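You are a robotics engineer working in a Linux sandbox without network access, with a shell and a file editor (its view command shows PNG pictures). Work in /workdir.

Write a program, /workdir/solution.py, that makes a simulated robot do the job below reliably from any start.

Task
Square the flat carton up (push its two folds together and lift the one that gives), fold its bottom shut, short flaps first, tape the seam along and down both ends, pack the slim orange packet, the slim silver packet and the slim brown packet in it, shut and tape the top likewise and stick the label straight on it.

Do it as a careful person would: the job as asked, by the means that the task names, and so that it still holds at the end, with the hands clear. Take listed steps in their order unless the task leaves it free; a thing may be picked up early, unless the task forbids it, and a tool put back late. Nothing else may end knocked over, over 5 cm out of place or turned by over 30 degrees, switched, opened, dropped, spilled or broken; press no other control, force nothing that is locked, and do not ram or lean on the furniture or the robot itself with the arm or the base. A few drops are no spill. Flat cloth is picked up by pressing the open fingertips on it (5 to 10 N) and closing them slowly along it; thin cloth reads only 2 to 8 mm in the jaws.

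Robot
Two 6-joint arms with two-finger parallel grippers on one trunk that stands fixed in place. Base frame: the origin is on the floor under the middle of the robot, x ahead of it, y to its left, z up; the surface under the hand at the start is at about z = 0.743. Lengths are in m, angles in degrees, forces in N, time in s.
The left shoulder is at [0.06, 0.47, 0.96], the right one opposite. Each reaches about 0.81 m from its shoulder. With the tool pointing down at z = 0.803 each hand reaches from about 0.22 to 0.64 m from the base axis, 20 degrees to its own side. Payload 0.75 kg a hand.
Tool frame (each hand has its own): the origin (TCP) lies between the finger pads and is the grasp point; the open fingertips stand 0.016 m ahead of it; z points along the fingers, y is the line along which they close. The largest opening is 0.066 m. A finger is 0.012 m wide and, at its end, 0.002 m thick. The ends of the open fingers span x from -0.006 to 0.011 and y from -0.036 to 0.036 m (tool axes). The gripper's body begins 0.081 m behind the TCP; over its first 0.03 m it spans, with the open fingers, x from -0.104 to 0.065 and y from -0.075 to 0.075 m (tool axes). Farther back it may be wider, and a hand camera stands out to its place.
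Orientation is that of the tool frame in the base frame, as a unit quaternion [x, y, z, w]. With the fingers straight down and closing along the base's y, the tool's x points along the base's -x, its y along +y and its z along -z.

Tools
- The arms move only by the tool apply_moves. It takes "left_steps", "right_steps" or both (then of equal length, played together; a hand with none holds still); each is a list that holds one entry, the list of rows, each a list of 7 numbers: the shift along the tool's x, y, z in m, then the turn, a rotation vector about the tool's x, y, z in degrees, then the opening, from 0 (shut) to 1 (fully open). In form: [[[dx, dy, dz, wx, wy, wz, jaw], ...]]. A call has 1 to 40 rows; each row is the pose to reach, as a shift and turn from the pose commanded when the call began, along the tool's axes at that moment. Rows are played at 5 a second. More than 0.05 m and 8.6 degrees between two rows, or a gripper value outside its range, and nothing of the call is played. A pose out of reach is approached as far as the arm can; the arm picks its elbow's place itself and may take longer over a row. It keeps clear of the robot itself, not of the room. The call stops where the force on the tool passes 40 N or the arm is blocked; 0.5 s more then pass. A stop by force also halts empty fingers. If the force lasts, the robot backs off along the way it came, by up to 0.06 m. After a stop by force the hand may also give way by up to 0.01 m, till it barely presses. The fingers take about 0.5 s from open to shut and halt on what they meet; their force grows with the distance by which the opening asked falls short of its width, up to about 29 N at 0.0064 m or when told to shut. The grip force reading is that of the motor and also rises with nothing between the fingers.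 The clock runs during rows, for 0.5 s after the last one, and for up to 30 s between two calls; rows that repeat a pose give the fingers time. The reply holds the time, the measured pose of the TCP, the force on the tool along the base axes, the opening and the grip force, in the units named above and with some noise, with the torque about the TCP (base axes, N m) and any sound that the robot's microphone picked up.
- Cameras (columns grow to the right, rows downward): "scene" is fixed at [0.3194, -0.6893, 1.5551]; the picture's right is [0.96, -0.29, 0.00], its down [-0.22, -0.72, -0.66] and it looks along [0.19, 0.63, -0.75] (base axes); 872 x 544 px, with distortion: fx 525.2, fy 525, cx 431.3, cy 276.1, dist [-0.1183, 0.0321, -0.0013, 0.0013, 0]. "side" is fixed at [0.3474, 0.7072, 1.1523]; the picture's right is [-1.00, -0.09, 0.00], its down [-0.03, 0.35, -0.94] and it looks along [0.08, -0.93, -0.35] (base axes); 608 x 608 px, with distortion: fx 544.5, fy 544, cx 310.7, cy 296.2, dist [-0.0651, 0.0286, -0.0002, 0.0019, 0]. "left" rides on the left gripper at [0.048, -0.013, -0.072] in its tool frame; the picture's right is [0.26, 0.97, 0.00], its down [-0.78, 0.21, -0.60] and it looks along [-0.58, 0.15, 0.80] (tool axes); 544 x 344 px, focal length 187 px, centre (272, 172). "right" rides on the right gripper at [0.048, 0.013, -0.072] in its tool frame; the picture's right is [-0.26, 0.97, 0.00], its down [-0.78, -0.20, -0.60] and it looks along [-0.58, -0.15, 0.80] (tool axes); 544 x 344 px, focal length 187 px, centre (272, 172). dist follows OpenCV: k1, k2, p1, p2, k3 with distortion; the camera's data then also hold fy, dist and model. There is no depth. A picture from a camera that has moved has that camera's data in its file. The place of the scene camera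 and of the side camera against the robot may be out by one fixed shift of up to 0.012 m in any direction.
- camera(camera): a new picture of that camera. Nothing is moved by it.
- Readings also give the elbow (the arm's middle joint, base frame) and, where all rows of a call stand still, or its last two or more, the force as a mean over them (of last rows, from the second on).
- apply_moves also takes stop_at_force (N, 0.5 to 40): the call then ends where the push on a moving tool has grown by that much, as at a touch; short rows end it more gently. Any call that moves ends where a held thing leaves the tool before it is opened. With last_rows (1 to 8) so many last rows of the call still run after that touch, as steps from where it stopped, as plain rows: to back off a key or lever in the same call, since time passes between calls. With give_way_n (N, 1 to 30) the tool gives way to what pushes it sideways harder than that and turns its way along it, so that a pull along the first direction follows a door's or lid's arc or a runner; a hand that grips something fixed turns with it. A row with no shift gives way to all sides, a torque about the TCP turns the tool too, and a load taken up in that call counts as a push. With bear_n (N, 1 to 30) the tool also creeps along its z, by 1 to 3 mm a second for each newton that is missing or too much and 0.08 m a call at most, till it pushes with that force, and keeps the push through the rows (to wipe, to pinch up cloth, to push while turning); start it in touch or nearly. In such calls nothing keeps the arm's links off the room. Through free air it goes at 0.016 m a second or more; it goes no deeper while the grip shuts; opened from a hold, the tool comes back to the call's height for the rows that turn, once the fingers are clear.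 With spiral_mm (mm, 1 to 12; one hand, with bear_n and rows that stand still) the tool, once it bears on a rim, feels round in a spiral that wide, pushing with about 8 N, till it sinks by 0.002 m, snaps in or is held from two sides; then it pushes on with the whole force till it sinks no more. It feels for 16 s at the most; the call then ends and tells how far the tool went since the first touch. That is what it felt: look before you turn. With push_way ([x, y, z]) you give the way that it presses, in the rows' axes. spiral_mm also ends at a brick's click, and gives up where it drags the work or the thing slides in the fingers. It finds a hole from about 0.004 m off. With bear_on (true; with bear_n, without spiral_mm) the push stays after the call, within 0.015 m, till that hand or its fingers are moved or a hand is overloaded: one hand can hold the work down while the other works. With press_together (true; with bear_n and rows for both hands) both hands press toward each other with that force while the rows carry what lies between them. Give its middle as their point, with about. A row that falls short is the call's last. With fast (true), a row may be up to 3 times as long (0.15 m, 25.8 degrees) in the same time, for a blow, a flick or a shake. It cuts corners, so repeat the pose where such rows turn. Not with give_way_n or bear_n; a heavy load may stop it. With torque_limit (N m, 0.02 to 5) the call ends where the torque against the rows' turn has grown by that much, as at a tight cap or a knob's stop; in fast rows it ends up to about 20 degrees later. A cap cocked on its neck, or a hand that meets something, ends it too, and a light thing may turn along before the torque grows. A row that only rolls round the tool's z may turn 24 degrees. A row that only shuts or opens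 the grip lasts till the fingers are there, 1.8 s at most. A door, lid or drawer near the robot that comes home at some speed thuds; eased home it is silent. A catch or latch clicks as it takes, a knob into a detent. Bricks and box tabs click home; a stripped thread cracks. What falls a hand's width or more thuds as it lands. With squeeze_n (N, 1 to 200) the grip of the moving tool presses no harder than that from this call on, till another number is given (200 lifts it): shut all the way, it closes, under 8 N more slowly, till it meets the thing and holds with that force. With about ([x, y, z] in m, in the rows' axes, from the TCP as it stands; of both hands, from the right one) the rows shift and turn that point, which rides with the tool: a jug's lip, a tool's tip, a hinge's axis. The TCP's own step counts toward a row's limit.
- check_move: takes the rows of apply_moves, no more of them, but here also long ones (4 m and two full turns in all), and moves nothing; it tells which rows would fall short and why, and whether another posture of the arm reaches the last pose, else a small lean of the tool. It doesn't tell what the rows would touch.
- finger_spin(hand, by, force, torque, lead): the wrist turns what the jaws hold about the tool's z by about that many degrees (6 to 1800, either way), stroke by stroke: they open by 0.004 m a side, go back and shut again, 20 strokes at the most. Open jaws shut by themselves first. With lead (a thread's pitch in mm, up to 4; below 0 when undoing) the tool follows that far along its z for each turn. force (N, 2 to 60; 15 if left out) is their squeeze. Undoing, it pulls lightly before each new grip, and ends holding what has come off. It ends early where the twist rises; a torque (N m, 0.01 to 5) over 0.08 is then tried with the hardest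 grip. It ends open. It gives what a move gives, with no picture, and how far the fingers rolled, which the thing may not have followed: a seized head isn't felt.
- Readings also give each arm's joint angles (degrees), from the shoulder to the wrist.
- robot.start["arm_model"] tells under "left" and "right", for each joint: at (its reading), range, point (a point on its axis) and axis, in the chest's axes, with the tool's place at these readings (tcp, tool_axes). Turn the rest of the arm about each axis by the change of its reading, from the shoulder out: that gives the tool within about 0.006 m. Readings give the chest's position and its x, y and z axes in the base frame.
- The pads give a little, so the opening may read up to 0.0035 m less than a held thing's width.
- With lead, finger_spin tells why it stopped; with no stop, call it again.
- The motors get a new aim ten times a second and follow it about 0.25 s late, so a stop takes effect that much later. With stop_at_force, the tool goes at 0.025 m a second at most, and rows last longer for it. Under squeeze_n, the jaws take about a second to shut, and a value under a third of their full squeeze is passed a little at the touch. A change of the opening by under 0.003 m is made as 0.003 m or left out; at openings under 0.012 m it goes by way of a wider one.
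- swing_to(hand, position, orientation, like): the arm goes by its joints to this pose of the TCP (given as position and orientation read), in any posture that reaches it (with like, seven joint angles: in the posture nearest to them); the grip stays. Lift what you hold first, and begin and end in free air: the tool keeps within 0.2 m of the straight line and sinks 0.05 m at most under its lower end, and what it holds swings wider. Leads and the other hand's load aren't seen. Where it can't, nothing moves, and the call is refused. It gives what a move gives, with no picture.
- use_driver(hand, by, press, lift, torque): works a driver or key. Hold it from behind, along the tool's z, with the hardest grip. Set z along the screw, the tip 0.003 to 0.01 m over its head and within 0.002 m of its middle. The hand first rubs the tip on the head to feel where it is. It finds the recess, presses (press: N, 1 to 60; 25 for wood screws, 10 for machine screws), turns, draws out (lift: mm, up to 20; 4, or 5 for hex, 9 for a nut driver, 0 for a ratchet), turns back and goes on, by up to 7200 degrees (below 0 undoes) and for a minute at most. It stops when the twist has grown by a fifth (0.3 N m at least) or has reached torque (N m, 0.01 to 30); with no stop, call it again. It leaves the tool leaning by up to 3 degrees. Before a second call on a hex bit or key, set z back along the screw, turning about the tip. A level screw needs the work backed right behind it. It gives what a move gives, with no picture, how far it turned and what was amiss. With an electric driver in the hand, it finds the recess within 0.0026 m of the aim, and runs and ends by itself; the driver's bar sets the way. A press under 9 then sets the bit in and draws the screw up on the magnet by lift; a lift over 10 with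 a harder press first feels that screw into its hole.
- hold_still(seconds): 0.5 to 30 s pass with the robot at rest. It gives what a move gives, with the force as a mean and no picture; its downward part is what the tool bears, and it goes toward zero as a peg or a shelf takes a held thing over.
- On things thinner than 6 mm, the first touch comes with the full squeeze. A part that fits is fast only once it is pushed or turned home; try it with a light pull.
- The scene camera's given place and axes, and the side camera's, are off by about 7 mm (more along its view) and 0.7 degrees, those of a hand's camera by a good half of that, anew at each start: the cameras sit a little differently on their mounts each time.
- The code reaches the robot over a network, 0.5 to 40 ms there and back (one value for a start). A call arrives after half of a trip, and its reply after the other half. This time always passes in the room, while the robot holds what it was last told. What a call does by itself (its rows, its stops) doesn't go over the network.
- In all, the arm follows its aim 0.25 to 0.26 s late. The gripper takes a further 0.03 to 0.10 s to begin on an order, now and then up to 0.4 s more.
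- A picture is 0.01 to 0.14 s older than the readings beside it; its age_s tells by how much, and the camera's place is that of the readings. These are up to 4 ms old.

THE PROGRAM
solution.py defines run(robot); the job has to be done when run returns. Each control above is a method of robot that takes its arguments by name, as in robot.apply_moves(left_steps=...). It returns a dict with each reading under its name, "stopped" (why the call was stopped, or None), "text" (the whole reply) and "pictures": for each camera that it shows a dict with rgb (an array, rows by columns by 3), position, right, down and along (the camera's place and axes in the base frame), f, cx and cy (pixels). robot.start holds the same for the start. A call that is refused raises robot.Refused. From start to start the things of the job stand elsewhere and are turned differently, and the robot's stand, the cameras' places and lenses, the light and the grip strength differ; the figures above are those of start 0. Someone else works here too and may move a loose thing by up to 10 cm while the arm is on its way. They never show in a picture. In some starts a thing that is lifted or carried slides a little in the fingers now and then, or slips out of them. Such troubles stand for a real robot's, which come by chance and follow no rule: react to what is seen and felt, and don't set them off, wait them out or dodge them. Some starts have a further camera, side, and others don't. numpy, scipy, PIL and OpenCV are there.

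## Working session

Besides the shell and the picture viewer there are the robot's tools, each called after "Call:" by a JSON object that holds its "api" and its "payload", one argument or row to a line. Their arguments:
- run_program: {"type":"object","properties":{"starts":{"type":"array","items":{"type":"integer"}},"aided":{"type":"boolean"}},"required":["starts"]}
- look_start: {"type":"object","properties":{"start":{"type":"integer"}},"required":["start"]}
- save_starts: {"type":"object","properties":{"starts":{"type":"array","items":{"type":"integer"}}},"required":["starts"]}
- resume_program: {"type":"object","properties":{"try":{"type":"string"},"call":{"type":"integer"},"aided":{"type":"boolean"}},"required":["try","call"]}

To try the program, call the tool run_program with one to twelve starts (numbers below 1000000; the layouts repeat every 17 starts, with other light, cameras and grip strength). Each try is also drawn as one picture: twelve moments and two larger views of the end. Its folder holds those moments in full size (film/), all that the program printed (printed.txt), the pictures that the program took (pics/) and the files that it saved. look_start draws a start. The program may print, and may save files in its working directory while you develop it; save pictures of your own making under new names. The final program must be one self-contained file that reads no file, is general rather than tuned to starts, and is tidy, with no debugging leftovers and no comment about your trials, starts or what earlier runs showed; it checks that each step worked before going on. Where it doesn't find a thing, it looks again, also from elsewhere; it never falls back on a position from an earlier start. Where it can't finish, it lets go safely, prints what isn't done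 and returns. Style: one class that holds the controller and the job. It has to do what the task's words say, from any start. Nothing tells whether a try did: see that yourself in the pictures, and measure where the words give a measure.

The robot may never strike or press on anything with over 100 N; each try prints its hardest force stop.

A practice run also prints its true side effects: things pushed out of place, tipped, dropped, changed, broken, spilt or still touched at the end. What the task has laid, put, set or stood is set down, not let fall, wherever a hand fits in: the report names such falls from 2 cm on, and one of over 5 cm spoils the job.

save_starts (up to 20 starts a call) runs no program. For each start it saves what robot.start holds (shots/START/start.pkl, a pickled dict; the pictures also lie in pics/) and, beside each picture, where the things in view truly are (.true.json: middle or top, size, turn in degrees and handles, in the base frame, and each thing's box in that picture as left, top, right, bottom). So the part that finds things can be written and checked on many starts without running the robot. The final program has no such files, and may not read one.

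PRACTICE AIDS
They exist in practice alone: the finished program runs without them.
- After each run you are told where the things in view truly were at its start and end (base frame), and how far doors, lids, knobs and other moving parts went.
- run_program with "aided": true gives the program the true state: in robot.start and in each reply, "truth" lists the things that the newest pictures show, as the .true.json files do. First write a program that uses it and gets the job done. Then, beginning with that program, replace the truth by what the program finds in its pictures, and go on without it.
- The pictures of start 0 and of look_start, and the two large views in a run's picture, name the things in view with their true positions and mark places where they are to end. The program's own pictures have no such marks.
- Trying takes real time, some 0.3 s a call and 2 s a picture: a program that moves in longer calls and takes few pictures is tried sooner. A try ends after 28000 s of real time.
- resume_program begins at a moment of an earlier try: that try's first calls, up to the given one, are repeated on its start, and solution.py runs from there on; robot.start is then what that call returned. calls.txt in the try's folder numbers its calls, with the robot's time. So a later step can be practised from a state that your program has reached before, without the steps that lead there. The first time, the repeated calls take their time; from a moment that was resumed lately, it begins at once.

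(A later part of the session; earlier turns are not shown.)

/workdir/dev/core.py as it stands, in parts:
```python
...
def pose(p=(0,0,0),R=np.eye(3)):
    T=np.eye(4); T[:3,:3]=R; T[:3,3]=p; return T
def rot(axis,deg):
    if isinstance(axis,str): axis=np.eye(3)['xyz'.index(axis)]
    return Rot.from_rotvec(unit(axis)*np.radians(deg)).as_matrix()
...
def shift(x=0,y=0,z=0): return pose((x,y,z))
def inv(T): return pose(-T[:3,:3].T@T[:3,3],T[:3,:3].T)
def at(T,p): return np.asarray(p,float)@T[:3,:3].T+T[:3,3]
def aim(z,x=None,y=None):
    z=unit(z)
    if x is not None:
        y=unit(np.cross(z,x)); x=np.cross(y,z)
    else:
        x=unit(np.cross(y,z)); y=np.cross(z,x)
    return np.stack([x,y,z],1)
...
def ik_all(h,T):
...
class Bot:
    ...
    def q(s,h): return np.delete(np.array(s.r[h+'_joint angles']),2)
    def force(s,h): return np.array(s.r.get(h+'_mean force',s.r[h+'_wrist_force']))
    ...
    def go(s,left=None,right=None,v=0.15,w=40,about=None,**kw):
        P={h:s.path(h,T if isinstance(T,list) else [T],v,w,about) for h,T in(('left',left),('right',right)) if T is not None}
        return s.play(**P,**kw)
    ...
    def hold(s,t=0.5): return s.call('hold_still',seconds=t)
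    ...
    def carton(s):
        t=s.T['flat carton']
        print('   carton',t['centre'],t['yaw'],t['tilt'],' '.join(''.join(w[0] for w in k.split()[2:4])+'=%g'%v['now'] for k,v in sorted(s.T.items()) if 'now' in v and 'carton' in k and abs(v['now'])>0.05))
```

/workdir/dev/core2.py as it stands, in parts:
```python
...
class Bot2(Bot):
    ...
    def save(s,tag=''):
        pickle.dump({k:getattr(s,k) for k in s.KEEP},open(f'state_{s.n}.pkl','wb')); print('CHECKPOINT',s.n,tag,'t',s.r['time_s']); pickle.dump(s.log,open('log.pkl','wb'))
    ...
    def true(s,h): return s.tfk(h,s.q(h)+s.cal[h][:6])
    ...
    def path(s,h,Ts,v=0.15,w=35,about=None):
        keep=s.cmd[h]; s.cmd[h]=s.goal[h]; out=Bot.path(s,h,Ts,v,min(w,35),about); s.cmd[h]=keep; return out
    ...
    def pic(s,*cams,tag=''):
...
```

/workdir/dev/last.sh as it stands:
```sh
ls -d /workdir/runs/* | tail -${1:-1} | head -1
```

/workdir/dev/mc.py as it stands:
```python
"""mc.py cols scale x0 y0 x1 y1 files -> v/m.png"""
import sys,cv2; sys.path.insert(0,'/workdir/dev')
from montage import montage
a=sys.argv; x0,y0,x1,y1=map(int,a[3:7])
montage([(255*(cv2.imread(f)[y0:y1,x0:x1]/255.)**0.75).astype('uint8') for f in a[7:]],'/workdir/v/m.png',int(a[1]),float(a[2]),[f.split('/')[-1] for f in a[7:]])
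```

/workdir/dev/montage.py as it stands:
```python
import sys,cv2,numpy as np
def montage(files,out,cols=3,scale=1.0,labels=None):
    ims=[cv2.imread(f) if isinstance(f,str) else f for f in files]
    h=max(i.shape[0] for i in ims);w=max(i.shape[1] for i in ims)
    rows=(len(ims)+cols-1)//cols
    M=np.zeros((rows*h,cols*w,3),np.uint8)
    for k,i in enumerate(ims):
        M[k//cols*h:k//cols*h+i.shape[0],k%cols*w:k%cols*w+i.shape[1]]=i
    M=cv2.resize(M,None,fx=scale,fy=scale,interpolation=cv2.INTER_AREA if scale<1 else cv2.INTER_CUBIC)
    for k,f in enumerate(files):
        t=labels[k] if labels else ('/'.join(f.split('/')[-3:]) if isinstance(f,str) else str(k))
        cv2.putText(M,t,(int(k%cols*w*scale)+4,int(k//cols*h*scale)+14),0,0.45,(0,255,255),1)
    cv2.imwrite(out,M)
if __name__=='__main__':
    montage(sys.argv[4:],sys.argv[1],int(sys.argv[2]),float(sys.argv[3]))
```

View /workdir/v/m.png

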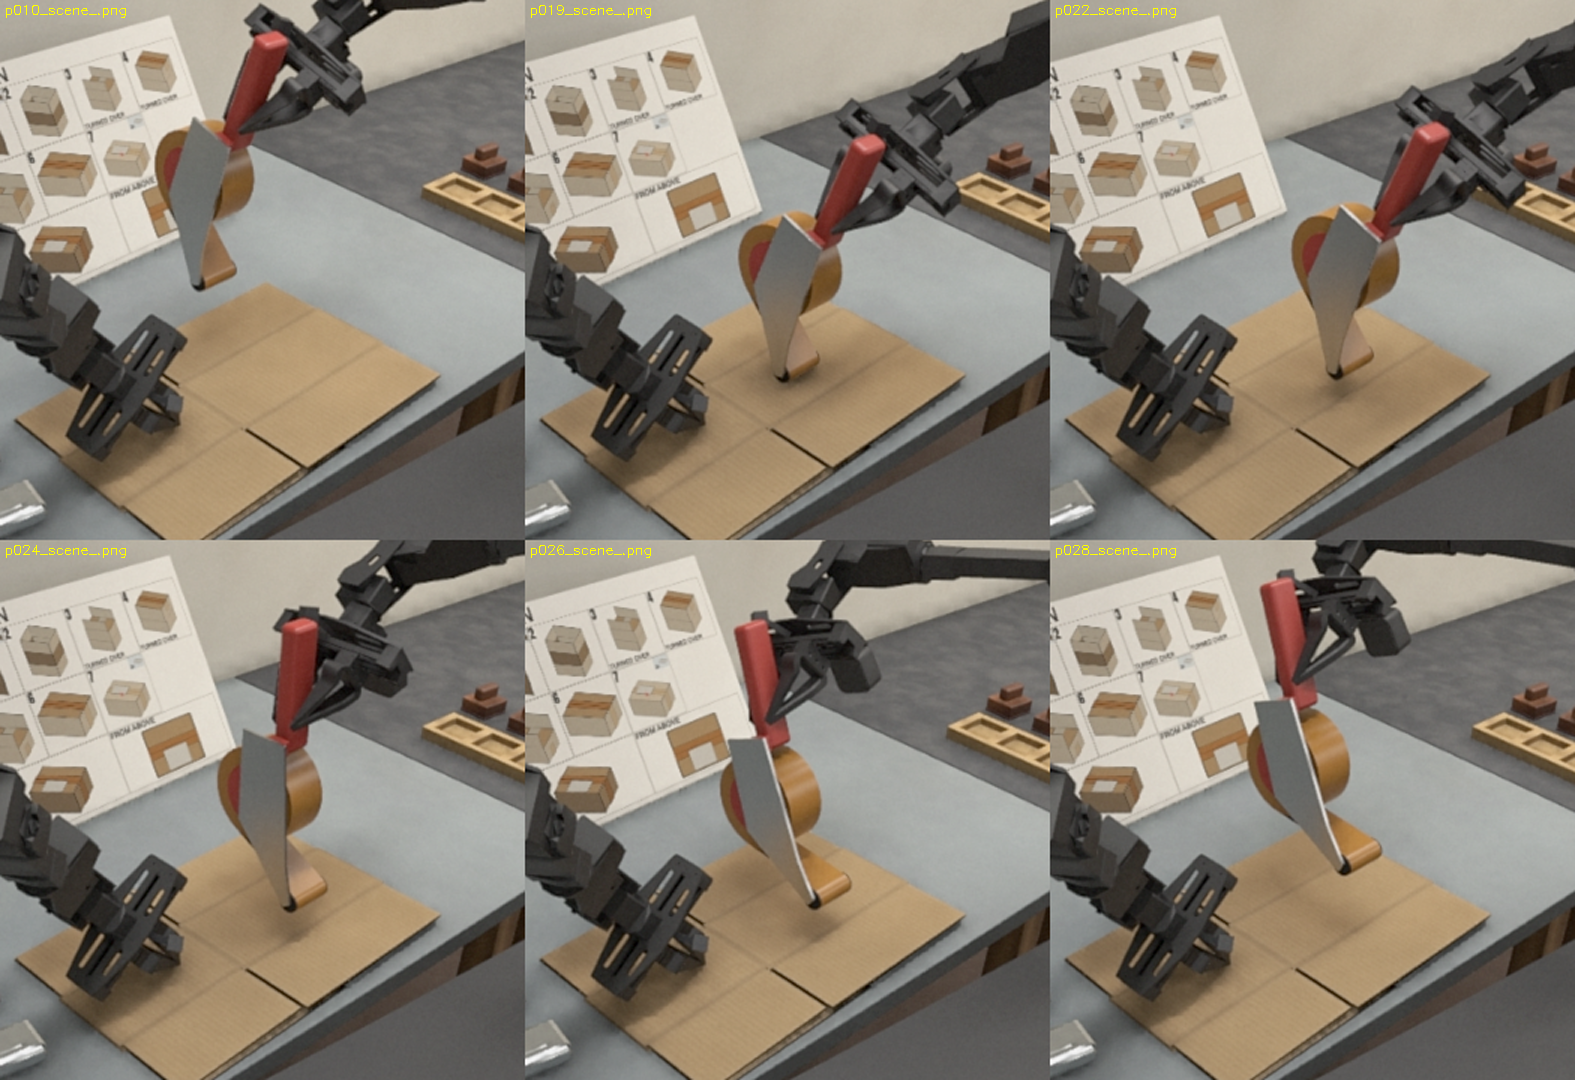

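```bash
cd /workdir && cat > dev/exp.py <<'E'
from core2 import *
def run(robot):
    b=Bot2(robot,state=('014_start10',11)); T=b.T
    F=b.m['F']; c,u,v=F[:3,3],F[:3,0],F[:3,1]; hold=b.m['hold']
    def gun(a,z,pitch,f=-v):
        X=-Z*np.sin(np.radians(pitch))-f*np.cos(np.radians(pitch))
        return pose(c+u*0.15+v*a+Z*z,aim(np.cross(Z,f),x=X))@shift(-0.1415,0.0505,-0.029)@hold
    def rep(t=''): print(b.n,t,'roller',(at(inv(F)@b.true('right')@inv(hold),[0.1415,-0.0505,0.029])*1000).round(),'F',b.force('right').round(1),b.r['right_ft_torque'],'w',b.r['right_gripper_width'],T['flat carton']['centre'])
    for z in(0.03,0.02,0.015,0.012): b.go(right=gun(0.1,z,70),v=0.05); rep(z)
    b.pic('scene')
    for a in(0.08,0.06,0.04,0.0): b.go(right=gun(a,0.014,70),v=0.05); rep(a)
    b.pic('scene','left'); b.save()
    b.go(right=gun(-0.04,0.05,70),v=0.05); rep('up'); b.pic('scene')
    for p in(90,110): b.go(right=gun(-0.04,0.06,p),v=0.05); rep(p); b.pic('scene')
    for z in(0.08,0.10,0.12): b.go(right=gun(-0.04,z,110),v=0.05); rep('up')
    b.pic('scene','side','left'); b.save(); print([k for k in T if 'flap' not in k])
E
python3 dev/dry.py
```

```text
dry ok 18
```

Call:
{"api": "resume_program", "payload": {
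  "try": "runs/014_start10",
  "call": 11,
  "aided": true
}}

```text
start 10: the program ran to its end; ended at 36 s after 23 calls; force stops 0; side effects: parcel left is still touched; parcel gun is still touched; picture: runs/015_start10/film.png
truly, at the start (base frame, m): flat carton middle [0.413, 0.0, 0.746], turned -82.0 degrees; slim orange packet middle [0.299, 0.311, 0.756], turned 91.0 degrees; flat carton inside top [0.369, -0.006, 0.833], turned -82.0 degrees; slim silver packet middle [0.405, 0.243, 0.756], turned -92.0 degrees; slim brown packet middle [0.491, 0.248, 0.756], turned -85.0 degrees; label middle [0.588, 0.278, 0.82], turned -69.0 degrees; flat carton left bottom flap middle [0.319, 0.022, 0.753], turned to 0.0 degrees (shut 90.0, open 0.0); flat carton front bottom flap middle [0.32, -0.013, 0.746], turned to 0.0 degrees (shut 90.0, open 0.0); flat carton left wall middle [0.408, 0.035, 0.753], turned to 2.0 degrees (shut 90.0, open 0.0); flat carton back bottom flap middle [0.344, -0.181, 0.756], turned to 0.0 degrees (shut 90.0, open 0.0); flat carton back wall middle [0.437, -0.168, 0.756], turned to 178.0 degrees (shut 90.0, open 0.0); flat carton left top flap middle [0.497, 0.047, 0.753], turned to 0.0 degrees (shut 90.0, open 0.0); flat carton front top flap middle [0.506, 0.013, 0.746], turned to 0.0 degrees (shut 90.0, open 0.0); flat carton right bottom flap middle [0.352, -0.215, 0.749], turned to -0.0 degrees (shut 90.0, open 0.0); flat carton right wall middle [0.441, -0.203, 0.749], turned to 2.0 degrees (shut 90.0, open 0.0); flat carton back top flap middle [0.529, -0.155, 0.756], turned to 0.0 degrees (shut 90.0, open 0.0)
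truly, at the end (base frame, m): flat carton middle [0.415, -0.003, 0.746], turned -82.0 degrees; slim orange packet middle [0.299, 0.311, 0.756], turned 91.0 degrees; flat carton inside top [0.371, -0.009, 0.833], turned -82.0 degrees; slim silver packet middle [0.405, 0.243, 0.756], turned -92.0 degrees; slim brown packet middle [0.491, 0.248, 0.756], turned -85.0 degrees; label middle [0.588, 0.278, 0.82], turned -69.0 degrees; flat carton left wall middle [0.41, 0.032, 0.753], turned to 2.0 degrees (shut 90.0, open 0.0); red tape gun middle [0.487, -0.138, 0.978], turned -173.0 degrees; flat carton left top flap middle [0.499, 0.044, 0.753], turned to 0.0 degrees (shut 90.0, open 0.0); flat carton front top flap middle [0.508, 0.01, 0.746], turned to 0.0 degrees (shut 90.0, open 0.0); flat carton left bottom flap middle [0.321, 0.02, 0.753], turned to 0.0 degrees (shut 90.0, open 0.0); flat carton front bottom flap middle [0.322, -0.016, 0.746], turned to 0.0 degrees (shut 90.0, open 0.0); flat carton back wall middle [0.438, -0.171, 0.756], turned to 178.0 degrees (shut 90.0, open 0.0); flat carton back top flap middle [0.531, -0.158, 0.756], turned to 0.4 degrees (shut 90.0, open 0.0); flat carton back bottom flap middle [0.345, -0.184, 0.756], turned to 0.0 degrees (shut 90.0, open 0.0); flat carton right wall middle [0.443, -0.206, 0.749], turned to 2.0 degrees (shut 90.0, open 0.0)
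truly, parts that move: flat carton left bottom flap turns from 90 (shut) to 0 (open) degrees: 0 at the start, 0 to 0 on the way, 0 at the end; flat carton front bottom flap turns from 90 (shut) to 0 (open) degrees: 0 at the start, 0 to 0 on the way, 0 at the end; flat carton left wall turns from 90 (shut) to 0 (open) degrees: 2 at the start, 2 to 2 on the way, 2 at the end; flat carton back bottom flap turns from 90 (shut) to 0 (open) degrees: 0 at the start, 0 to 0 on the way, 0 at the end; flat carton back wall turns from 90 (shut) to 0 (open) degrees: 178 at the start, 178 to 178 on the way, 178 at the end; flat carton left top flap turns from 90 (shut) to 0 (open) degrees: 0 at the start, 0 to 0 on the way, 0 at the end; flat carton front top flap turns from 90 (shut) to 0 (open) degrees: 0 at the start, 0 to 0 on the way, 0 at the end; flat carton right bottom flap turns from 90 (shut) to 0 (open) degrees: -0 at the start, -0 to -0 on the way, -0 at the end
```

```bash
cd /workdir && R=$(dev/last.sh); cat $R/out.txt; rm v/m.png; python3 dev/mc.py 3 1.6 350 130 650 370 $R/p*scene*.png
```

```text
12 0.03 roller [149. 100.  36.] F [ 0.5  0.5 -2.8] [-0.06, 0.23, 0.0] w 0.0218 [0.415, -0.002, 0.746]
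13 0.02 roller [148. 102.  27.] F [ 0.5 -0.3 -1.6] [-0.05, 0.23, 0.07] w 0.0218 [0.415, -0.002, 0.746]
14 0.015 roller [146. 105.  27.] F [1.5 0.2 2.2] [-0.17, 0.07, 0.02] w 0.0218 [0.415, -0.002, 0.746]
15 0.012 roller [145. 107.  27.] F [ 0.9 -0.3  3.2] [-0.15, 0.12, 0.0] w 0.0218 [0.415, -0.002, 0.746]
17 0.08 roller [147.  87.  27.] F [ 4.4  1.  -0.7] [-0.04, -0.03, 0.01] w 0.0218 [0.415, -0.002, 0.746]
18 0.06 roller [147.  68.  27.] F [4.1 0.5 0.1] [-0.02, -0.03, 0.02] w 0.0218 [0.415, -0.002, 0.746]
19 0.04 roller [146.  48.  27.] F [ 3.8  1.4 -1.2] [-0.08, -0.09, 0.02] w 0.0218 [0.415, -0.002, 0.746]
20 0.0 roller [146.   8.  27.] F [3.2 1.4 0.3] [-0.04, -0.07, 0.04] w 0.0218 [0.415, -0.002, 0.746]
CHECKPOINT 22  t 26.5
23 up roller [148. -40.  53.] F [ 3.   1.1 -5. ] [0.02, 0.22, 0.02] w 0.0218 [0.415, -0.002, 0.746]
25 90 roller [151. -40.  63.] F [-3.8 -1.2 -4.3] [0.08, 0.03, -0.02] w 0.0218 [0.415, -0.003, 0.746]
27 110 roller [148. -39.  64.] F [-6.5 -1.8 -5.2] [-0.02, -0.13, -0.01] w 0.0218 [0.415, -0.003, 0.746]
29 up roller [149. -40.  82.] F [-0.6  0.2 -5.7] [0.02, -0.08, 0.01] w 0.0218 [0.415, -0.003, 0.746]
30 up roller [149. -40. 103.] F [-0.5  0.1 -5.8] [0.04, -0.07, 0.02] w 0.0218 [0.415, -0.003, 0.746]
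31 up roller [150. -39. 118.] F [-1.2 -0.7 -5.8] [0.01, -0.14, -0.03] w 0.0218 [0.415, -0.003, 0.746]
CHECKPOINT 34  t 36.0
['flat carton', 'slim orange packet', 'flat carton inside', 'slim silver packet', 'slim brown packet', 'label', 'flat carton left wall', 'flat carton back wall', 'flat carton right wall', 'red tape gun', 'block holder', 'label feeder', 'printing block']
```

View /workdir/v/m.png

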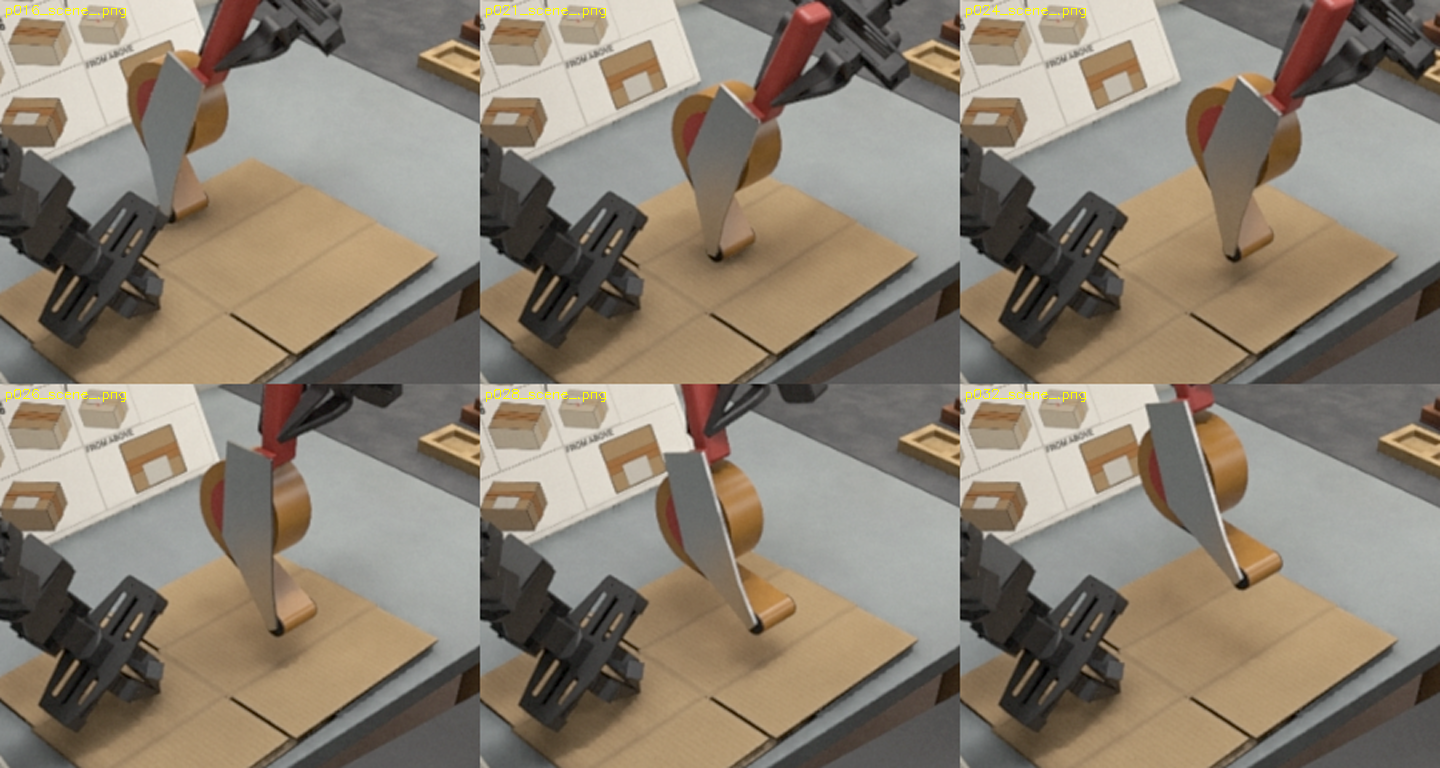

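```bash
cd /workdir && cat > dev/exp.py <<'E'
from core2 import *
def run(robot):
    b=Bot2(robot,state=('014_start10',11)); T=b.T
    F=b.m['F']; c,u,v=F[:3,3],F[:3,0],F[:3,1]; hold=b.m['hold']
    def gun(a,z,pitch,f=-v):
        X=-Z*np.sin(np.radians(pitch))-f*np.cos(np.radians(pitch))
        return pose(c+u*U+v*a+Z*z,aim(np.cross(Z,f),x=X))@shift(-0.1415,0.0505,-0.029)@hold
    def rep(t=''): print(b.n,t,'roller',(at(inv(F)@b.true('right')@inv(hold),[0.1415,-0.0505,0.029])*1000).round(),'F',b.force('right').round(1),b.r['right_ft_torque'],'w',b.r['right_gripper_width'],T['flat carton']['centre'])
    L=lambda z:pose(c-u*0.105+Z*z,aim(-Z+u*0.8,x=-v))@shift(-0.003,0,-0.016)
    b.go(left=[shift(z=0.04)@b.goal['left'],L(0.03),L(-0.005)])
    U=-0.033
    b.go(right=gun(0.035,0.06,60))
    for z in(0.03,0.02,0.01,0.0): b.go(right=gun(0.035,z,60),v=0.05); rep(z)
    b.hold(1); b.pic('left')
    for a in(0.02,0.0,-0.02,-0.04,-0.08): b.go(right=gun(a,0.005,60),v=0.03); rep(a)
    b.pic('left'); b.save()
    b.go(right=gun(-0.10,0.05,60),v=0.05); rep('up'); b.pic('left')
    for p in(90,110): b.go(right=gun(-0.10,0.06,p),v=0.05); rep(p); b.pic('left')
    for z in(0.08,0.10,0.12): b.go(right=gun(-0.10,z,110),v=0.05); rep('up')
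    b.pic('scene','left'); b.save()
E
python3 dev/dry.py
```

```text
dry ok 26
```

Call:
{"api": "resume_program", "payload": {
  "try": "runs/014_start10",
  "call": 11,
  "aided": true
}}

```text
start 10: the program ran to its end; ended at 45 s after 25 calls; force stops 0; side effects: parcel left is still touched; parcel gun is still touched; picture: runs/016_start10/film.png
truly, at the start (base frame, m): flat carton middle [0.413, 0.0, 0.746], turned -82.0 degrees; slim orange packet middle [0.299, 0.311, 0.756], turned 91.0 degrees; flat carton inside top [0.369, -0.006, 0.833], turned -82.0 degrees; slim silver packet middle [0.405, 0.243, 0.756], turned -92.0 degrees; slim brown packet middle [0.491, 0.248, 0.756], turned -85.0 degrees; label middle [0.588, 0.278, 0.82], turned -69.0 degrees; flat carton left bottom flap middle [0.319, 0.022, 0.753], turned to 0.0 degrees (shut 90.0, open 0.0); flat carton front bottom flap middle [0.32, -0.013, 0.746], turned to 0.0 degrees (shut 90.0, open 0.0); flat carton left wall middle [0.408, 0.035, 0.753], turned to 2.0 degrees (shut 90.0, open 0.0); flat carton back bottom flap middle [0.344, -0.181, 0.756], turned to 0.0 degrees (shut 90.0, open 0.0); flat carton back wall middle [0.437, -0.168, 0.756], turned to 178.0 degrees (shut 90.0, open 0.0); flat carton left top flap middle [0.497, 0.047, 0.753], turned to 0.0 degrees (shut 90.0, open 0.0); flat carton front top flap middle [0.506, 0.013, 0.746], turned to 0.0 degrees (shut 90.0, open 0.0); flat carton right bottom flap middle [0.352, -0.215, 0.749], turned to -0.0 degrees (shut 90.0, open 0.0); flat carton right wall middle [0.441, -0.203, 0.749], turned to 2.0 degrees (shut 90.0, open 0.0); flat carton back top flap middle [0.529, -0.155, 0.756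], turned to 0.0 degrees (shut 90.0, open 0.0)
truly, at the end (base frame, m): flat carton middle [0.415, -0.003, 0.746], turned -82.0 degrees; slim orange packet middle [0.299, 0.311, 0.756], turned 91.0 degrees; flat carton inside top [0.371, -0.009, 0.833], turned -82.0 degrees; slim silver packet middle [0.405, 0.243, 0.756], turned -92.0 degrees; slim brown packet middle [0.491, 0.248, 0.756], turned -85.0 degrees; label middle [0.588, 0.278, 0.82], turned -69.0 degrees; flat carton left wall middle [0.411, 0.032, 0.753], turned to 2.0 degrees (shut 90.0, open 0.0); red tape gun middle [0.403, 0.035, 0.985], turned -172.0 degrees; flat carton left top flap middle [0.5, 0.044, 0.753], turned to 0.0 degrees (shut 90.0, open 0.0); flat carton left bottom flap middle [0.321, 0.02, 0.753], turned to 0.3 degrees (shut 90.0, open 0.0); flat carton front top flap middle [0.508, 0.01, 0.746], turned to 0.0 degrees (shut 90.0, open 0.0); flat carton front bottom flap middle [0.322, -0.016, 0.746], turned to 0.0 degrees (shut 90.0, open 0.0); label feeder middle [0.612, 0.288, 0.782], turned -69.0 degrees; flat carton back wall middle [0.438, -0.171, 0.756], turned to 178.0 degrees (shut 90.0, open 0.0); flat carton back top flap middle [0.531, -0.159, 0.756], turned to 0.0 degrees (shut 90.0, open 0.0); flat carton back bottom flap middle [0.345, -0.184, 0.756], turned to 0.0 degrees (shut 90.0, open 0.0)
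truly, parts that move: flat carton left bottom flap turns from 90 (shut) to 0 (open) degrees: 0 at the start, 0 to 0.3 on the way, 0.3 at the end; flat carton front bottom flap turns from 90 (shut) to 0 (open) degrees: 0 at the start, 0 to 0 on the way, 0 at the end; flat carton left wall turns from 90 (shut) to 0 (open) degrees: 2 at the start, 2 to 2 on the way, 2 at the end; flat carton back bottom flap turns from 90 (shut) to 0 (open) degrees: 0 at the start, 0 to 0 on the way, 0 at the end; flat carton back wall turns from 90 (shut) to 0 (open) degrees: 178 at the start, 178 to 178 on the way, 178 at the end; flat carton left top flap turns from 90 (shut) to 0 (open) degrees: 0 at the start, 0 to 0 on the way, 0 at the end; flat carton front top flap turns from 90 (shut) to 0 (open) degrees: 0 at the start, 0 to 0 on the way, 0 at the end; flat carton right bottom flap turns from 90 (shut) to 0 (open) degrees: -0 at the start, -0 to -0 on the way, -0 at the end
```

```bash
cd /workdir && R=$(dev/last.sh); cat $R/out.txt; rm v/m.png; python3 dev/mc.py 3 0.9 0 0 544 344 $R/p*left*.png
```

```text
14 0.03 roller [-36.  34.  36.] F [ 0.7  0.6 -2.8] [-0.04, 0.29, 0.05] w 0.0218 [0.415, -0.003, 0.746]
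15 0.02 roller [-37.  34.  28.] F [ 0.3 -0.1 -3.9] [-0.06, 0.3, 0.04] w 0.0218 [0.415, -0.003, 0.746]
16 0.01 roller [-39.  39.  24.] F [0.7 0.9 0.3] [-0.11, 0.05, 0.0] w 0.0218 [0.415, -0.003, 0.746]
17 0.0 roller [-42.  43.  25.] F [ 0.  -0.1  4.6] [-0.1, -0.21, 0.04] w 0.0218 [0.415, -0.003, 0.746]
20 0.02 roller [-37.  30.  24.] F [ 3.6  3.3 -0.2] [0.0, -0.27, 0.06] w 0.0218 [0.415, -0.003, 0.746]
21 0.0 roller [-37.  10.  24.] F [2.2 3.3 0.5] [0.01, -0.24, 0.01] w 0.0218 [0.415, -0.003, 0.746]
22 -0.02 roller [-38. -10.  24.] F [3.3 3.6 0.8] [0.04, -0.23, 0.06] w 0.0218 [0.415, -0.003, 0.746]
23 -0.04 roller [-37. -29.  24.] F [2.8 2.6 0.5] [0.02, -0.3, 0.06] w 0.0218 [0.415, -0.003, 0.746]
24 -0.08 roller [-39. -70.  24.] F [2.3 3.6 1. ] [0.07, -0.22, 0.07] w 0.0218 [0.415, -0.003, 0.746]
CHECKPOINT 25  t 34.3
26 up roller [ -32. -100.   51.] F [ 1.2  1.4 -5.1] [-0.06, 0.27, 0.06] w 0.0218 [0.415, -0.003, 0.746]
28 90 roller [ -32. -100.   65.] F [-3.  -4.2 -5.2] [0.02, 0.08, 0.0] w 0.0218 [0.415, -0.003, 0.746]
30 110 roller [-32. -98.  66.] F [-5.5 -3.9 -4.3] [-0.01, -0.13, 0.02] w 0.0218 [0.415, -0.003, 0.746]
32 up roller [-32. -99.  82.] F [-1.  -0.8 -6.3] [0.05, -0.04, -0.06] w 0.0218 [0.415, -0.003, 0.746]
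33 up roller [-32. -99.  99.] F [-0.9 -2.8 -6.2] [0.07, -0.03, -0.02] w 0.0218 [0.415, -0.003, 0.746]
34 up roller [-32. -98. 123.] F [-5.8 -4.8 -6.4] [0.07, -0.07, -0.01] w 0.0218 [0.415, -0.003, 0.746]
CHECKPOINT 36  t 44.5
```

View /workdir/v/m.png

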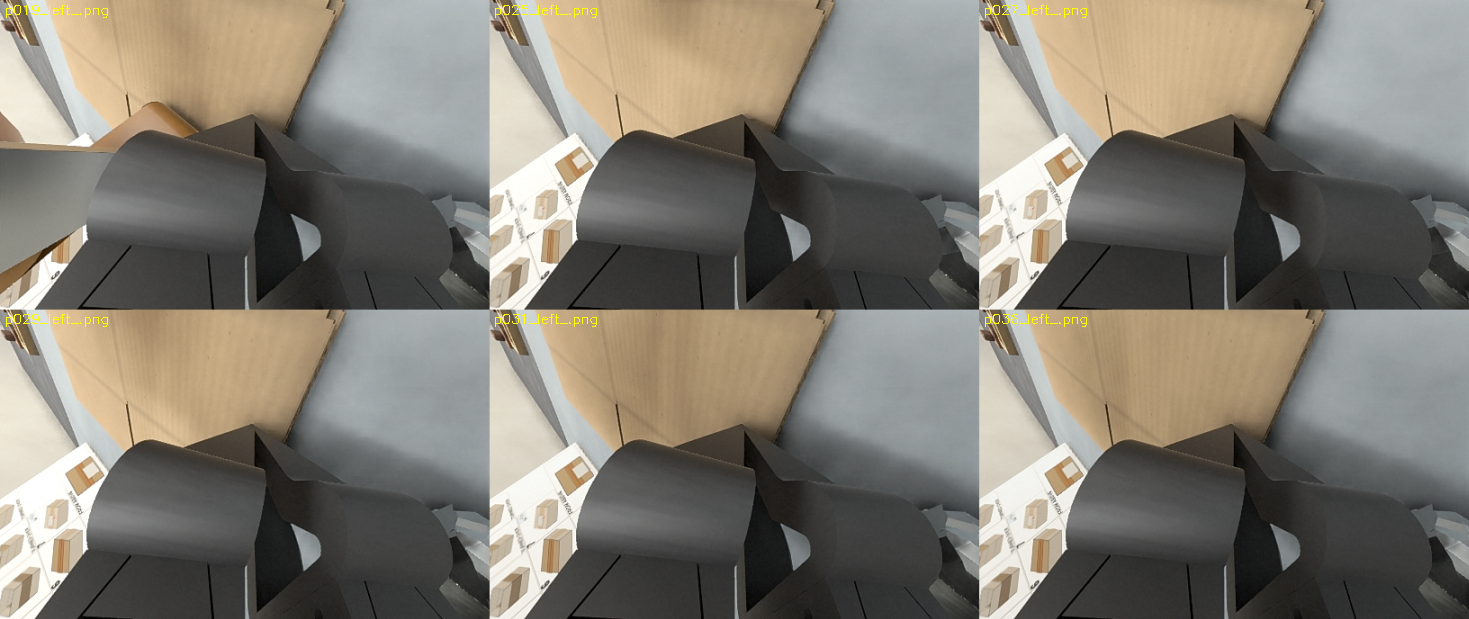

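```bash
cd /workdir
cat > dev/exp.py <<'E'
from core2 import *
def run(robot):
    b=Bot2(robot,state=('011_start10',45)); T=b.T
    def frame():
        t=T['flat carton']; F=pose([*t['centre'][:2],0.745],rot('z',t['yaw'])); b.m['F']=F; return F[:3,3],F[:3,0],F[:3,1]
    def tip(a,z,lean,y=0):
        d=-Z*np.cos(np.radians(lean))-u*np.sin(np.radians(lean))
        return pose(c+u*a+Z*z,aim(d,x=-v))@shift(-0.003,-y,-0.016)
    ang=lambda:round(180-T['flat carton back wall']['now'],1)
    def rep(t=''): print(b.n,t,b.force('right').round(),'ang',ang(),'tilt',T['flat carton']['tilt'],T['flat carton']['centre'],T['flat carton']['yaw'])
    def hook(a,lean): s,k=np.sin(np.radians(a)),np.cos(np.radians(a)); return tip(0.12+0.16*k+0.001*s,0.003+0.16*s,lean,-0.033)
    def top(a,press): s,k=np.sin(np.radians(a)),np.cos(np.radians(a)); return tip(0.061+0.17*k,0.006+0.17*s-press,10,0.033)
    for target,wait in((100,20),(135,0.5),(155,0.5),(168,0.5)):
        c,u,v=frame(); a0=min(ang(),95)
        b.go(left=[tip(-0.14,0.05,-35),tip(-0.122,0.001,-35)],right=[shift(*u*0.02+Z*0.03)@hook(a0,25),shift(*u*0.02)@hook(a0,25)],v=0.1)
        b.go(right=[hook(a,25) for a in np.linspace(a0,100,8)]+[top(100,0.008)],v=0.06); rep('pressed')
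        b.go(left=[tip(-0.17,0.06,-35),tip(-0.3,0.16,-35)]); rep('left gone')
        for a1 in np.arange(100,target+1,17)[1:].tolist()+[target]:
            b.go(right=[top(a,0.008) for a in(a1-8,a1)],v=0.06); rep(a1)
        b.hold(wait); b.pic('scene')
        b.go(right=[top(a,0.006) for a in np.linspace(target,90,8)],v=0.06); rep('back')
        b.go(right=shift(*u*0.08+Z*0.04)@b.goal['right'],v=0.05); b.hold(2); rep('released'); b.save()
        if ang()>100: break
E
python3 dev/dry.py
```

```text
Traceback (most recent call last):
  File "/workdir/dev/dry.py", line 44, in <module>
    g={}; exec(compile(src,'/workdir/dev/exp.py','exec'),g); f=Fake(start,m and f'/workdir/runs/{m.group(1)}/state_{m.group(2)}.pkl'); g['run'](f); print('dry ok',round(f.t),file=out)
                                                                                                                                       ~~~~~~~~^^^
  File "/workdir/dev/exp.py", line 19, in run
    b.go(right=[top(a,0.008) for a in(a1-8,a1)],v=0.06); rep(a1)
    ~~~~^^^^^^^^^^^^^^^^^^^^^^^^^^^^^^^^^^^^^^^^^^^^^^^
  File "/workdir/dev/core.py", line 117, in go
    return s.play(**P,**kw)
           ~~~~~~^^^^^^^^^^
  File "/workdir/dev/core2.py", line 37, in play
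    if q is None or np.abs(q-s.qg[h]).max()>40: raise RuntimeError(f'no ik {h} {T[:3,3]} {s.qg[h]} {q}')
                                                ^^^^^^^^^^^^^^^^^^^^^^^^^^^^^^^^^^^^^^^^^^^^^^^^^^^^^^^^
RuntimeError: no ik right [0.4104 0.041  0.8454] [51.7019 62.259  26.4354  7.1255 84.2795 44.4266] None
```

Call:
{"api": "resume_program", "payload": {
  "try": "runs/011_start10",
  "call": 45,
  "aided": true
}}

```text
start 10: the program ran to its end; ended at 135 s after 32 calls; force stops 1, the hardest at 41 N; side effects: none; picture: runs/017_start10/film.png
truly, at the start (base frame, m): flat carton middle [0.413, 0.0, 0.746], turned -82.0 degrees; slim orange packet middle [0.299, 0.311, 0.756], turned 91.0 degrees; flat carton inside top [0.369, -0.006, 0.833], turned -82.0 degrees; slim silver packet middle [0.405, 0.243, 0.756], turned -92.0 degrees; slim brown packet middle [0.491, 0.248, 0.756], turned -85.0 degrees; label middle [0.588, 0.278, 0.82], turned -69.0 degrees; flat carton left bottom flap middle [0.319, 0.022, 0.753], turned to 0.0 degrees (shut 90.0, open 0.0); flat carton front bottom flap middle [0.32, -0.013, 0.746], turned to 0.0 degrees (shut 90.0, open 0.0); flat carton left wall middle [0.408, 0.035, 0.753], turned to 2.0 degrees (shut 90.0, open 0.0); flat carton back bottom flap middle [0.344, -0.181, 0.756], turned to 0.0 degrees (shut 90.0, open 0.0); flat carton back wall middle [0.437, -0.168, 0.756], turned to 178.0 degrees (shut 90.0, open 0.0); flat carton left top flap middle [0.497, 0.047, 0.753], turned to 0.0 degrees (shut 90.0, open 0.0); flat carton front top flap middle [0.506, 0.013, 0.746], turned to 0.0 degrees (shut 90.0, open 0.0); flat carton right bottom flap middle [0.352, -0.215, 0.749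], turned to -0.0 degrees (shut 90.0, open 0.0); flat carton right wall middle [0.441, -0.203, 0.749], turned to 2.0 degrees (shut 90.0, open 0.0); flat carton back top flap middle [0.529, -0.155, 0.756], turned to 0.0 degrees (shut 90.0, open 0.0)
truly, at the end (base frame, m): flat carton middle [0.423, -0.24, 0.77], turned -82.0 degrees; slim orange packet middle [0.299, 0.311, 0.756], turned 91.0 degrees; flat carton inside top [0.377, -0.229, 0.855], turned -82.0 degrees; slim silver packet middle [0.405, 0.243, 0.756], turned -92.0 degrees; slim brown packet middle [0.491, 0.248, 0.756], turned -85.0 degrees; label middle [0.588, 0.278, 0.82], turned -69.0 degrees; flat carton right wall middle [0.434, -0.313, 0.869], turned to 110.0 degrees (shut 90.0, open 0.0); flat carton back wall middle [0.411, -0.151, 0.919], turned to 70.0 degrees (shut 90.0, open 0.0); flat carton right top flap middle [0.523, -0.301, 0.869], turned to 0.0 degrees (shut 90.0, open 0.0); flat carton back top flap middle [0.504, -0.138, 0.919], turned to 0.0 degrees (shut 90.0, open 0.0); flat carton right bottom flap middle [0.345, -0.326, 0.869], turned to 0.1 degrees (shut 90.0, open 0.0); flat carton back bottom flap middle [0.318, -0.164, 0.919], turned to 0.1 degrees (shut 90.0, open 0.0); flat carton front top flap middle [0.516, -0.226, 0.771], turned to 1.1 degrees (shut 90.0, open 0.0); flat carton front bottom flap middle [0.331, -0.253, 0.771], turned to 0.8 degrees (shut 90.0, open 0.0); flat carton left wall middle [0.4, -0.077, 0.82], turned to 110.0 degrees (shut 90.0, open 0.0); flat carton left top flap middle [0.489, -0.065, 0.82], turned to -0.0 degrees (shut 90.0, open 0.0)
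truly, parts that move: flat carton left bottom flap turns from 90 (shut) to 0 (open) degrees: 0 at the start, 0 to 0 on the way, -0 at the end; flat carton front bottom flap turns from 90 (shut) to 0 (open) degrees: 0 at the start, 0 to 1.2 on the way, 0.8 at the end; flat carton left wall turns from 90 (shut) to 0 (open) degrees: 2 at the start, 2 to 135 on the way, 110 at the end; flat carton back bottom flap turns from 90 (shut) to 0 (open) degrees: 0 at the start, 0 to 0.1 on the way, 0.1 at the end; flat carton back wall turns from 90 (shut) to 0 (open) degrees: 178 at the start, 45 to 178 on the way, 70 at the end; flat carton left top flap turns from 90 (shut) to 0 (open) degrees: 0 at the start, 0 to 0 on the way, -0 at the end; flat carton front top flap turns from 90 (shut) to 0 (open) degrees: 0 at the start, 0 to 1.1 on the way, 1.1 at the end; flat carton right bottom flap turns from 90 (shut) to 0 (open) degrees: -0 at the start, -0 to 0.1 on the way, 0.1 at the end
```

```bash
cd /workdir && R=$(dev/last.sh); cat $R/out.txt
```

```text
47 pressed [-3. -5.  1.] ang 120.3 tilt 3 [0.423, -0.066, 0.753] -83.0
48 left gone [-3. -4.  1.] ang 117.4 tilt 0 [0.42, -0.064, 0.746] -82.0
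49 100 [-4. -5.  1.] ang 117.7 tilt 0 [0.418, -0.064, 0.746] -83.0
52 back [3. 4. 3.] ang 109.2 tilt 0 [0.418, -0.063, 0.746] -83.0
54 released [4. 3. 0.] ang 60.9 tilt 0 [0.418, -0.063, 0.746] -83.0
CHECKPOINT 54  t 84.5
56 pressed [-3. -5.  1.] ang 120.9 tilt 3 [0.425, -0.126, 0.753] -83.0
57 left gone [-3. -4.  0.] ang 117.9 tilt 0 [0.423, -0.124, 0.746] -83.0
58 117 [-3. -4. -1.] ang 127.8 tilt 0 [0.42, -0.1, 0.746] -84.0
59 134 [-5. -8. 13.] ang 135.0 tilt 0 [0.42, -0.079, 0.746] -84.0
60 135 [-4. -9. 14.] ang 135.0 tilt 0 [0.418, -0.075, 0.746] -84.0
63 back [-1.  2. 10.] ang 99.3 tilt 0 [0.415, -0.086, 0.747] -84.0
65 released [4. 2. 0.] ang 86.4 tilt 0 [0.416, -0.086, 0.746] -84.0
CHECKPOINT 65  t 108.6
67 pressed [-4. -4.  1.] ang 120.2 tilt 3 [0.422, -0.148, 0.752] -85.0
68 left gone [-3. -2.  1.] ang 118.1 tilt 0 [0.42, -0.146, 0.746] -84.0
69 117 [-4. -4. -0.] ang 128.5 tilt 0 [0.416, -0.124, 0.746] -85.0
70 134 [-5. -9. 14.] ang 135.0 tilt 0 [0.418, -0.102, 0.746] -85.0
   >> 71 stopped in row 5 (right hand): the force on the tool passed its limit at 41 N (the readings are from after the stop); the commanded pose is now the measured one
71 151 [0. 0. 5.] ang 135.0 tilt 0 [0.428, -0.069, 0.746] -85.0
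72 155 [ -8. -14.  32.] ang 135.0 tilt 0 [0.431, -0.058, 0.746] -86.0
75 back [ 3.  3. -1.] ang 118.6 tilt 6 [0.418, -0.188, 0.759] -82.0
77 released [4. 2. 0.] ang 110.0 tilt 12 [0.423, -0.24, 0.77] -82.0
CHECKPOINT 77  t 134.7
```

```bash
cd /workdir
cat > dev/t2.py <<'E'
import sys; sys.path.insert(0,'/workdir/dev')
from core2 import *
hold=pose([-0.058,-0.018,0.023],aim([np.sin(.716),0,-np.cos(.716)],x=[-1,0,0]))
def gun(P,f,pitch):
    X=-Z*np.sin(np.radians(pitch))-f*np.cos(np.radians(pitch))
    return pose(P,aim(np.cross(Z,f),x=X))@shift(-0.1415,0.0505,-0.029)@hold
def pos(h,T):
    c=[q for q in ik_all(h,T) if q[4]>0]; return c[0].round().astype(int).tolist() if c else None
for box in((0.42,-0.08),(0.46,-0.15),(0.42,0.1)):
  for seam in(90,110,130):
    f=rot('z',seam)[:,0]; print(box,seam)
    for H in(0.19,0.107):
        print('   ',*[pos('right',gun(np.array([*box,0.74+H+z])+f*a,f,p)) for a,z,p in((-.135,-.045,85),(-.13,.012,80),(.12,.012,50),(.135,-.045,45))])
    c=np.array([*box,0.87]); v=np.cross(f,Z)
    for h,s in(('left',-1),('right',1)): print('    flip',h,*[pos(h,pose(c-f*s*0.139,aim(f*s,x=x))) for x in(Z,v,-Z,-v)])
E
python3 dev/t2.py | tr -d ','
```

```text
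(0.42 -0.08) 90
    [49 -5 104 -47 57 -115] [53 0 88 -45 70 -124] None None
    [49 0 115 -56 47 -99] [53 1 102 -51 60 -111] None None
    flip left [30 46 102 116 74 28] [30 46 102 116 74 118] [30 46 102 116 74 -152] [30 46 102 116 74 -62]
    flip right [8 42 115 97 87 23] [8 42 115 97 87 113] [8 42 115 97 87 -157] [8 42 115 97 87 -67]
(0.42 -0.08) 110
    [38 -2 101 -28 38 -149] [43 -1 88 -31 51 -151] None None
    [38 2 112 -43 25 -132] [43 1 103 -40 39 -138] None None
    flip left [43 40 121 152 73 9] [43 40 121 152 73 99] [43 40 121 152 73 -171] [43 40 121 152 73 -81]
    flip right [9 54 83 82 98 42] [9 54 83 82 98 132] [9 54 83 82 98 -138] [9 54 83 82 98 -48]
(0.42 -0.08) 130
    [29 6 91 8 35 162] [34 5 82 -3 44 171] [84 42 35 -57 83 -158] [87 48 37 -61 83 -153]
    [29 10 102 14 20 156] [34 6 96 -5 28 173] [84 39 55 -60 74 -143] [87 50 50 -64 76 -139]
    flip left [64 39 124 -165 73 -4] [64 39 124 -165 73 86] None [64 39 124 -165 73 -94]
    flip right None None None None
(0.46 -0.15) 90
    [35 -8 107 -41 47 -127] [40 -5 93 -41 61 -134] None None
    [35 -3 119 -55 36 -109] [40 -3 107 -49 50 -121] None None
    flip left [35 55 81 117 66 39] [35 55 81 117 66 129] [35 55 81 117 66 -141] [35 55 81 117 66 -51]
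    flip right [-3 45 106 88 91 29] [-3 45 106 88 91 119] [-3 45 106 88 91 -151] [-3 45 106 88 91 -61]
(0.46 -0.15) 110
    [24 -3 101 -12 33 -171] [30 -3 91 -20 46 -167] None None
    [24 2 113 -22 18 -160] [30 -1 105 -28 31 -157] None None
    flip left [47 46 102 153 61 14] [47 46 102 153 61 104] [47 46 102 153 61 -166] [47 46 102 153 61 -76]
    flip right [0 59 72 77 105 48] [0 59 72 77 105 138] [0 59 72 77 105 -132] [0 59 72 77 105 -42]
(0.46 -0.15) 130
    [18 8 89 22 38 144] [22 5 81 10 45 154] [79 23 67 -58 71 -150] [82 30 70 -64 71 -142]
    [18 11 100 34 25 130] [22 6 96 14 30 149] [79 25 79 -63 64 -136] [82 35 78 -69 66 -129]
    flip left [63 45 105 -165 61 -7] [63 45 105 -165 61 83] [63 45 105 -165 61 173] [63 45 105 -165 61 -97]
    flip right None None None None
(0.42 0.1) 90
    [63 25 62 -47 75 -113] [65 40 26 -47 94 -132] None None
    [63 27 76 -51 65 -101] [65 33 55 -48 79 -115] None None
    flip left [5 41 115 95 88 23] [5 41 115 95 88 113] [5 41 115 95 88 -157] [5 41 115 95 88 -67]
    flip right [33 47 99 118 73 29] [33 47 99 118 73 119] [33 47 99 118 73 -151] [33 47 99 118 73 -61]
(0.42 0.1) 110
    [55 24 65 -36 55 -136] [58 32 40 -36 72 -146] None None
    [55 26 78 -44 44 -123] [58 29 62 -41 58 -134] None None
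    flip left [12 36 139 122 87 4] [12 36 139 122 87 94] None [12 36 139 122 87 -86]
    flip right [28 63 63 95 84 54] [28 63 63 95 84 144] [28 63 63 95 84 -126] [28 63 63 95 84 -36]
(0.42 0.1) 130
    [48 30 54 -12 48 -170] [51 37 32 -17 64 -172] None None
    [48 31 69 -17 33 -164] [51 31 57 -22 45 -164] None None
    flip left [38 36 152 168 99 -2] [38 36 152 168 99 88] None [38 36 152 168 99 -92]
    flip right None None None None
```

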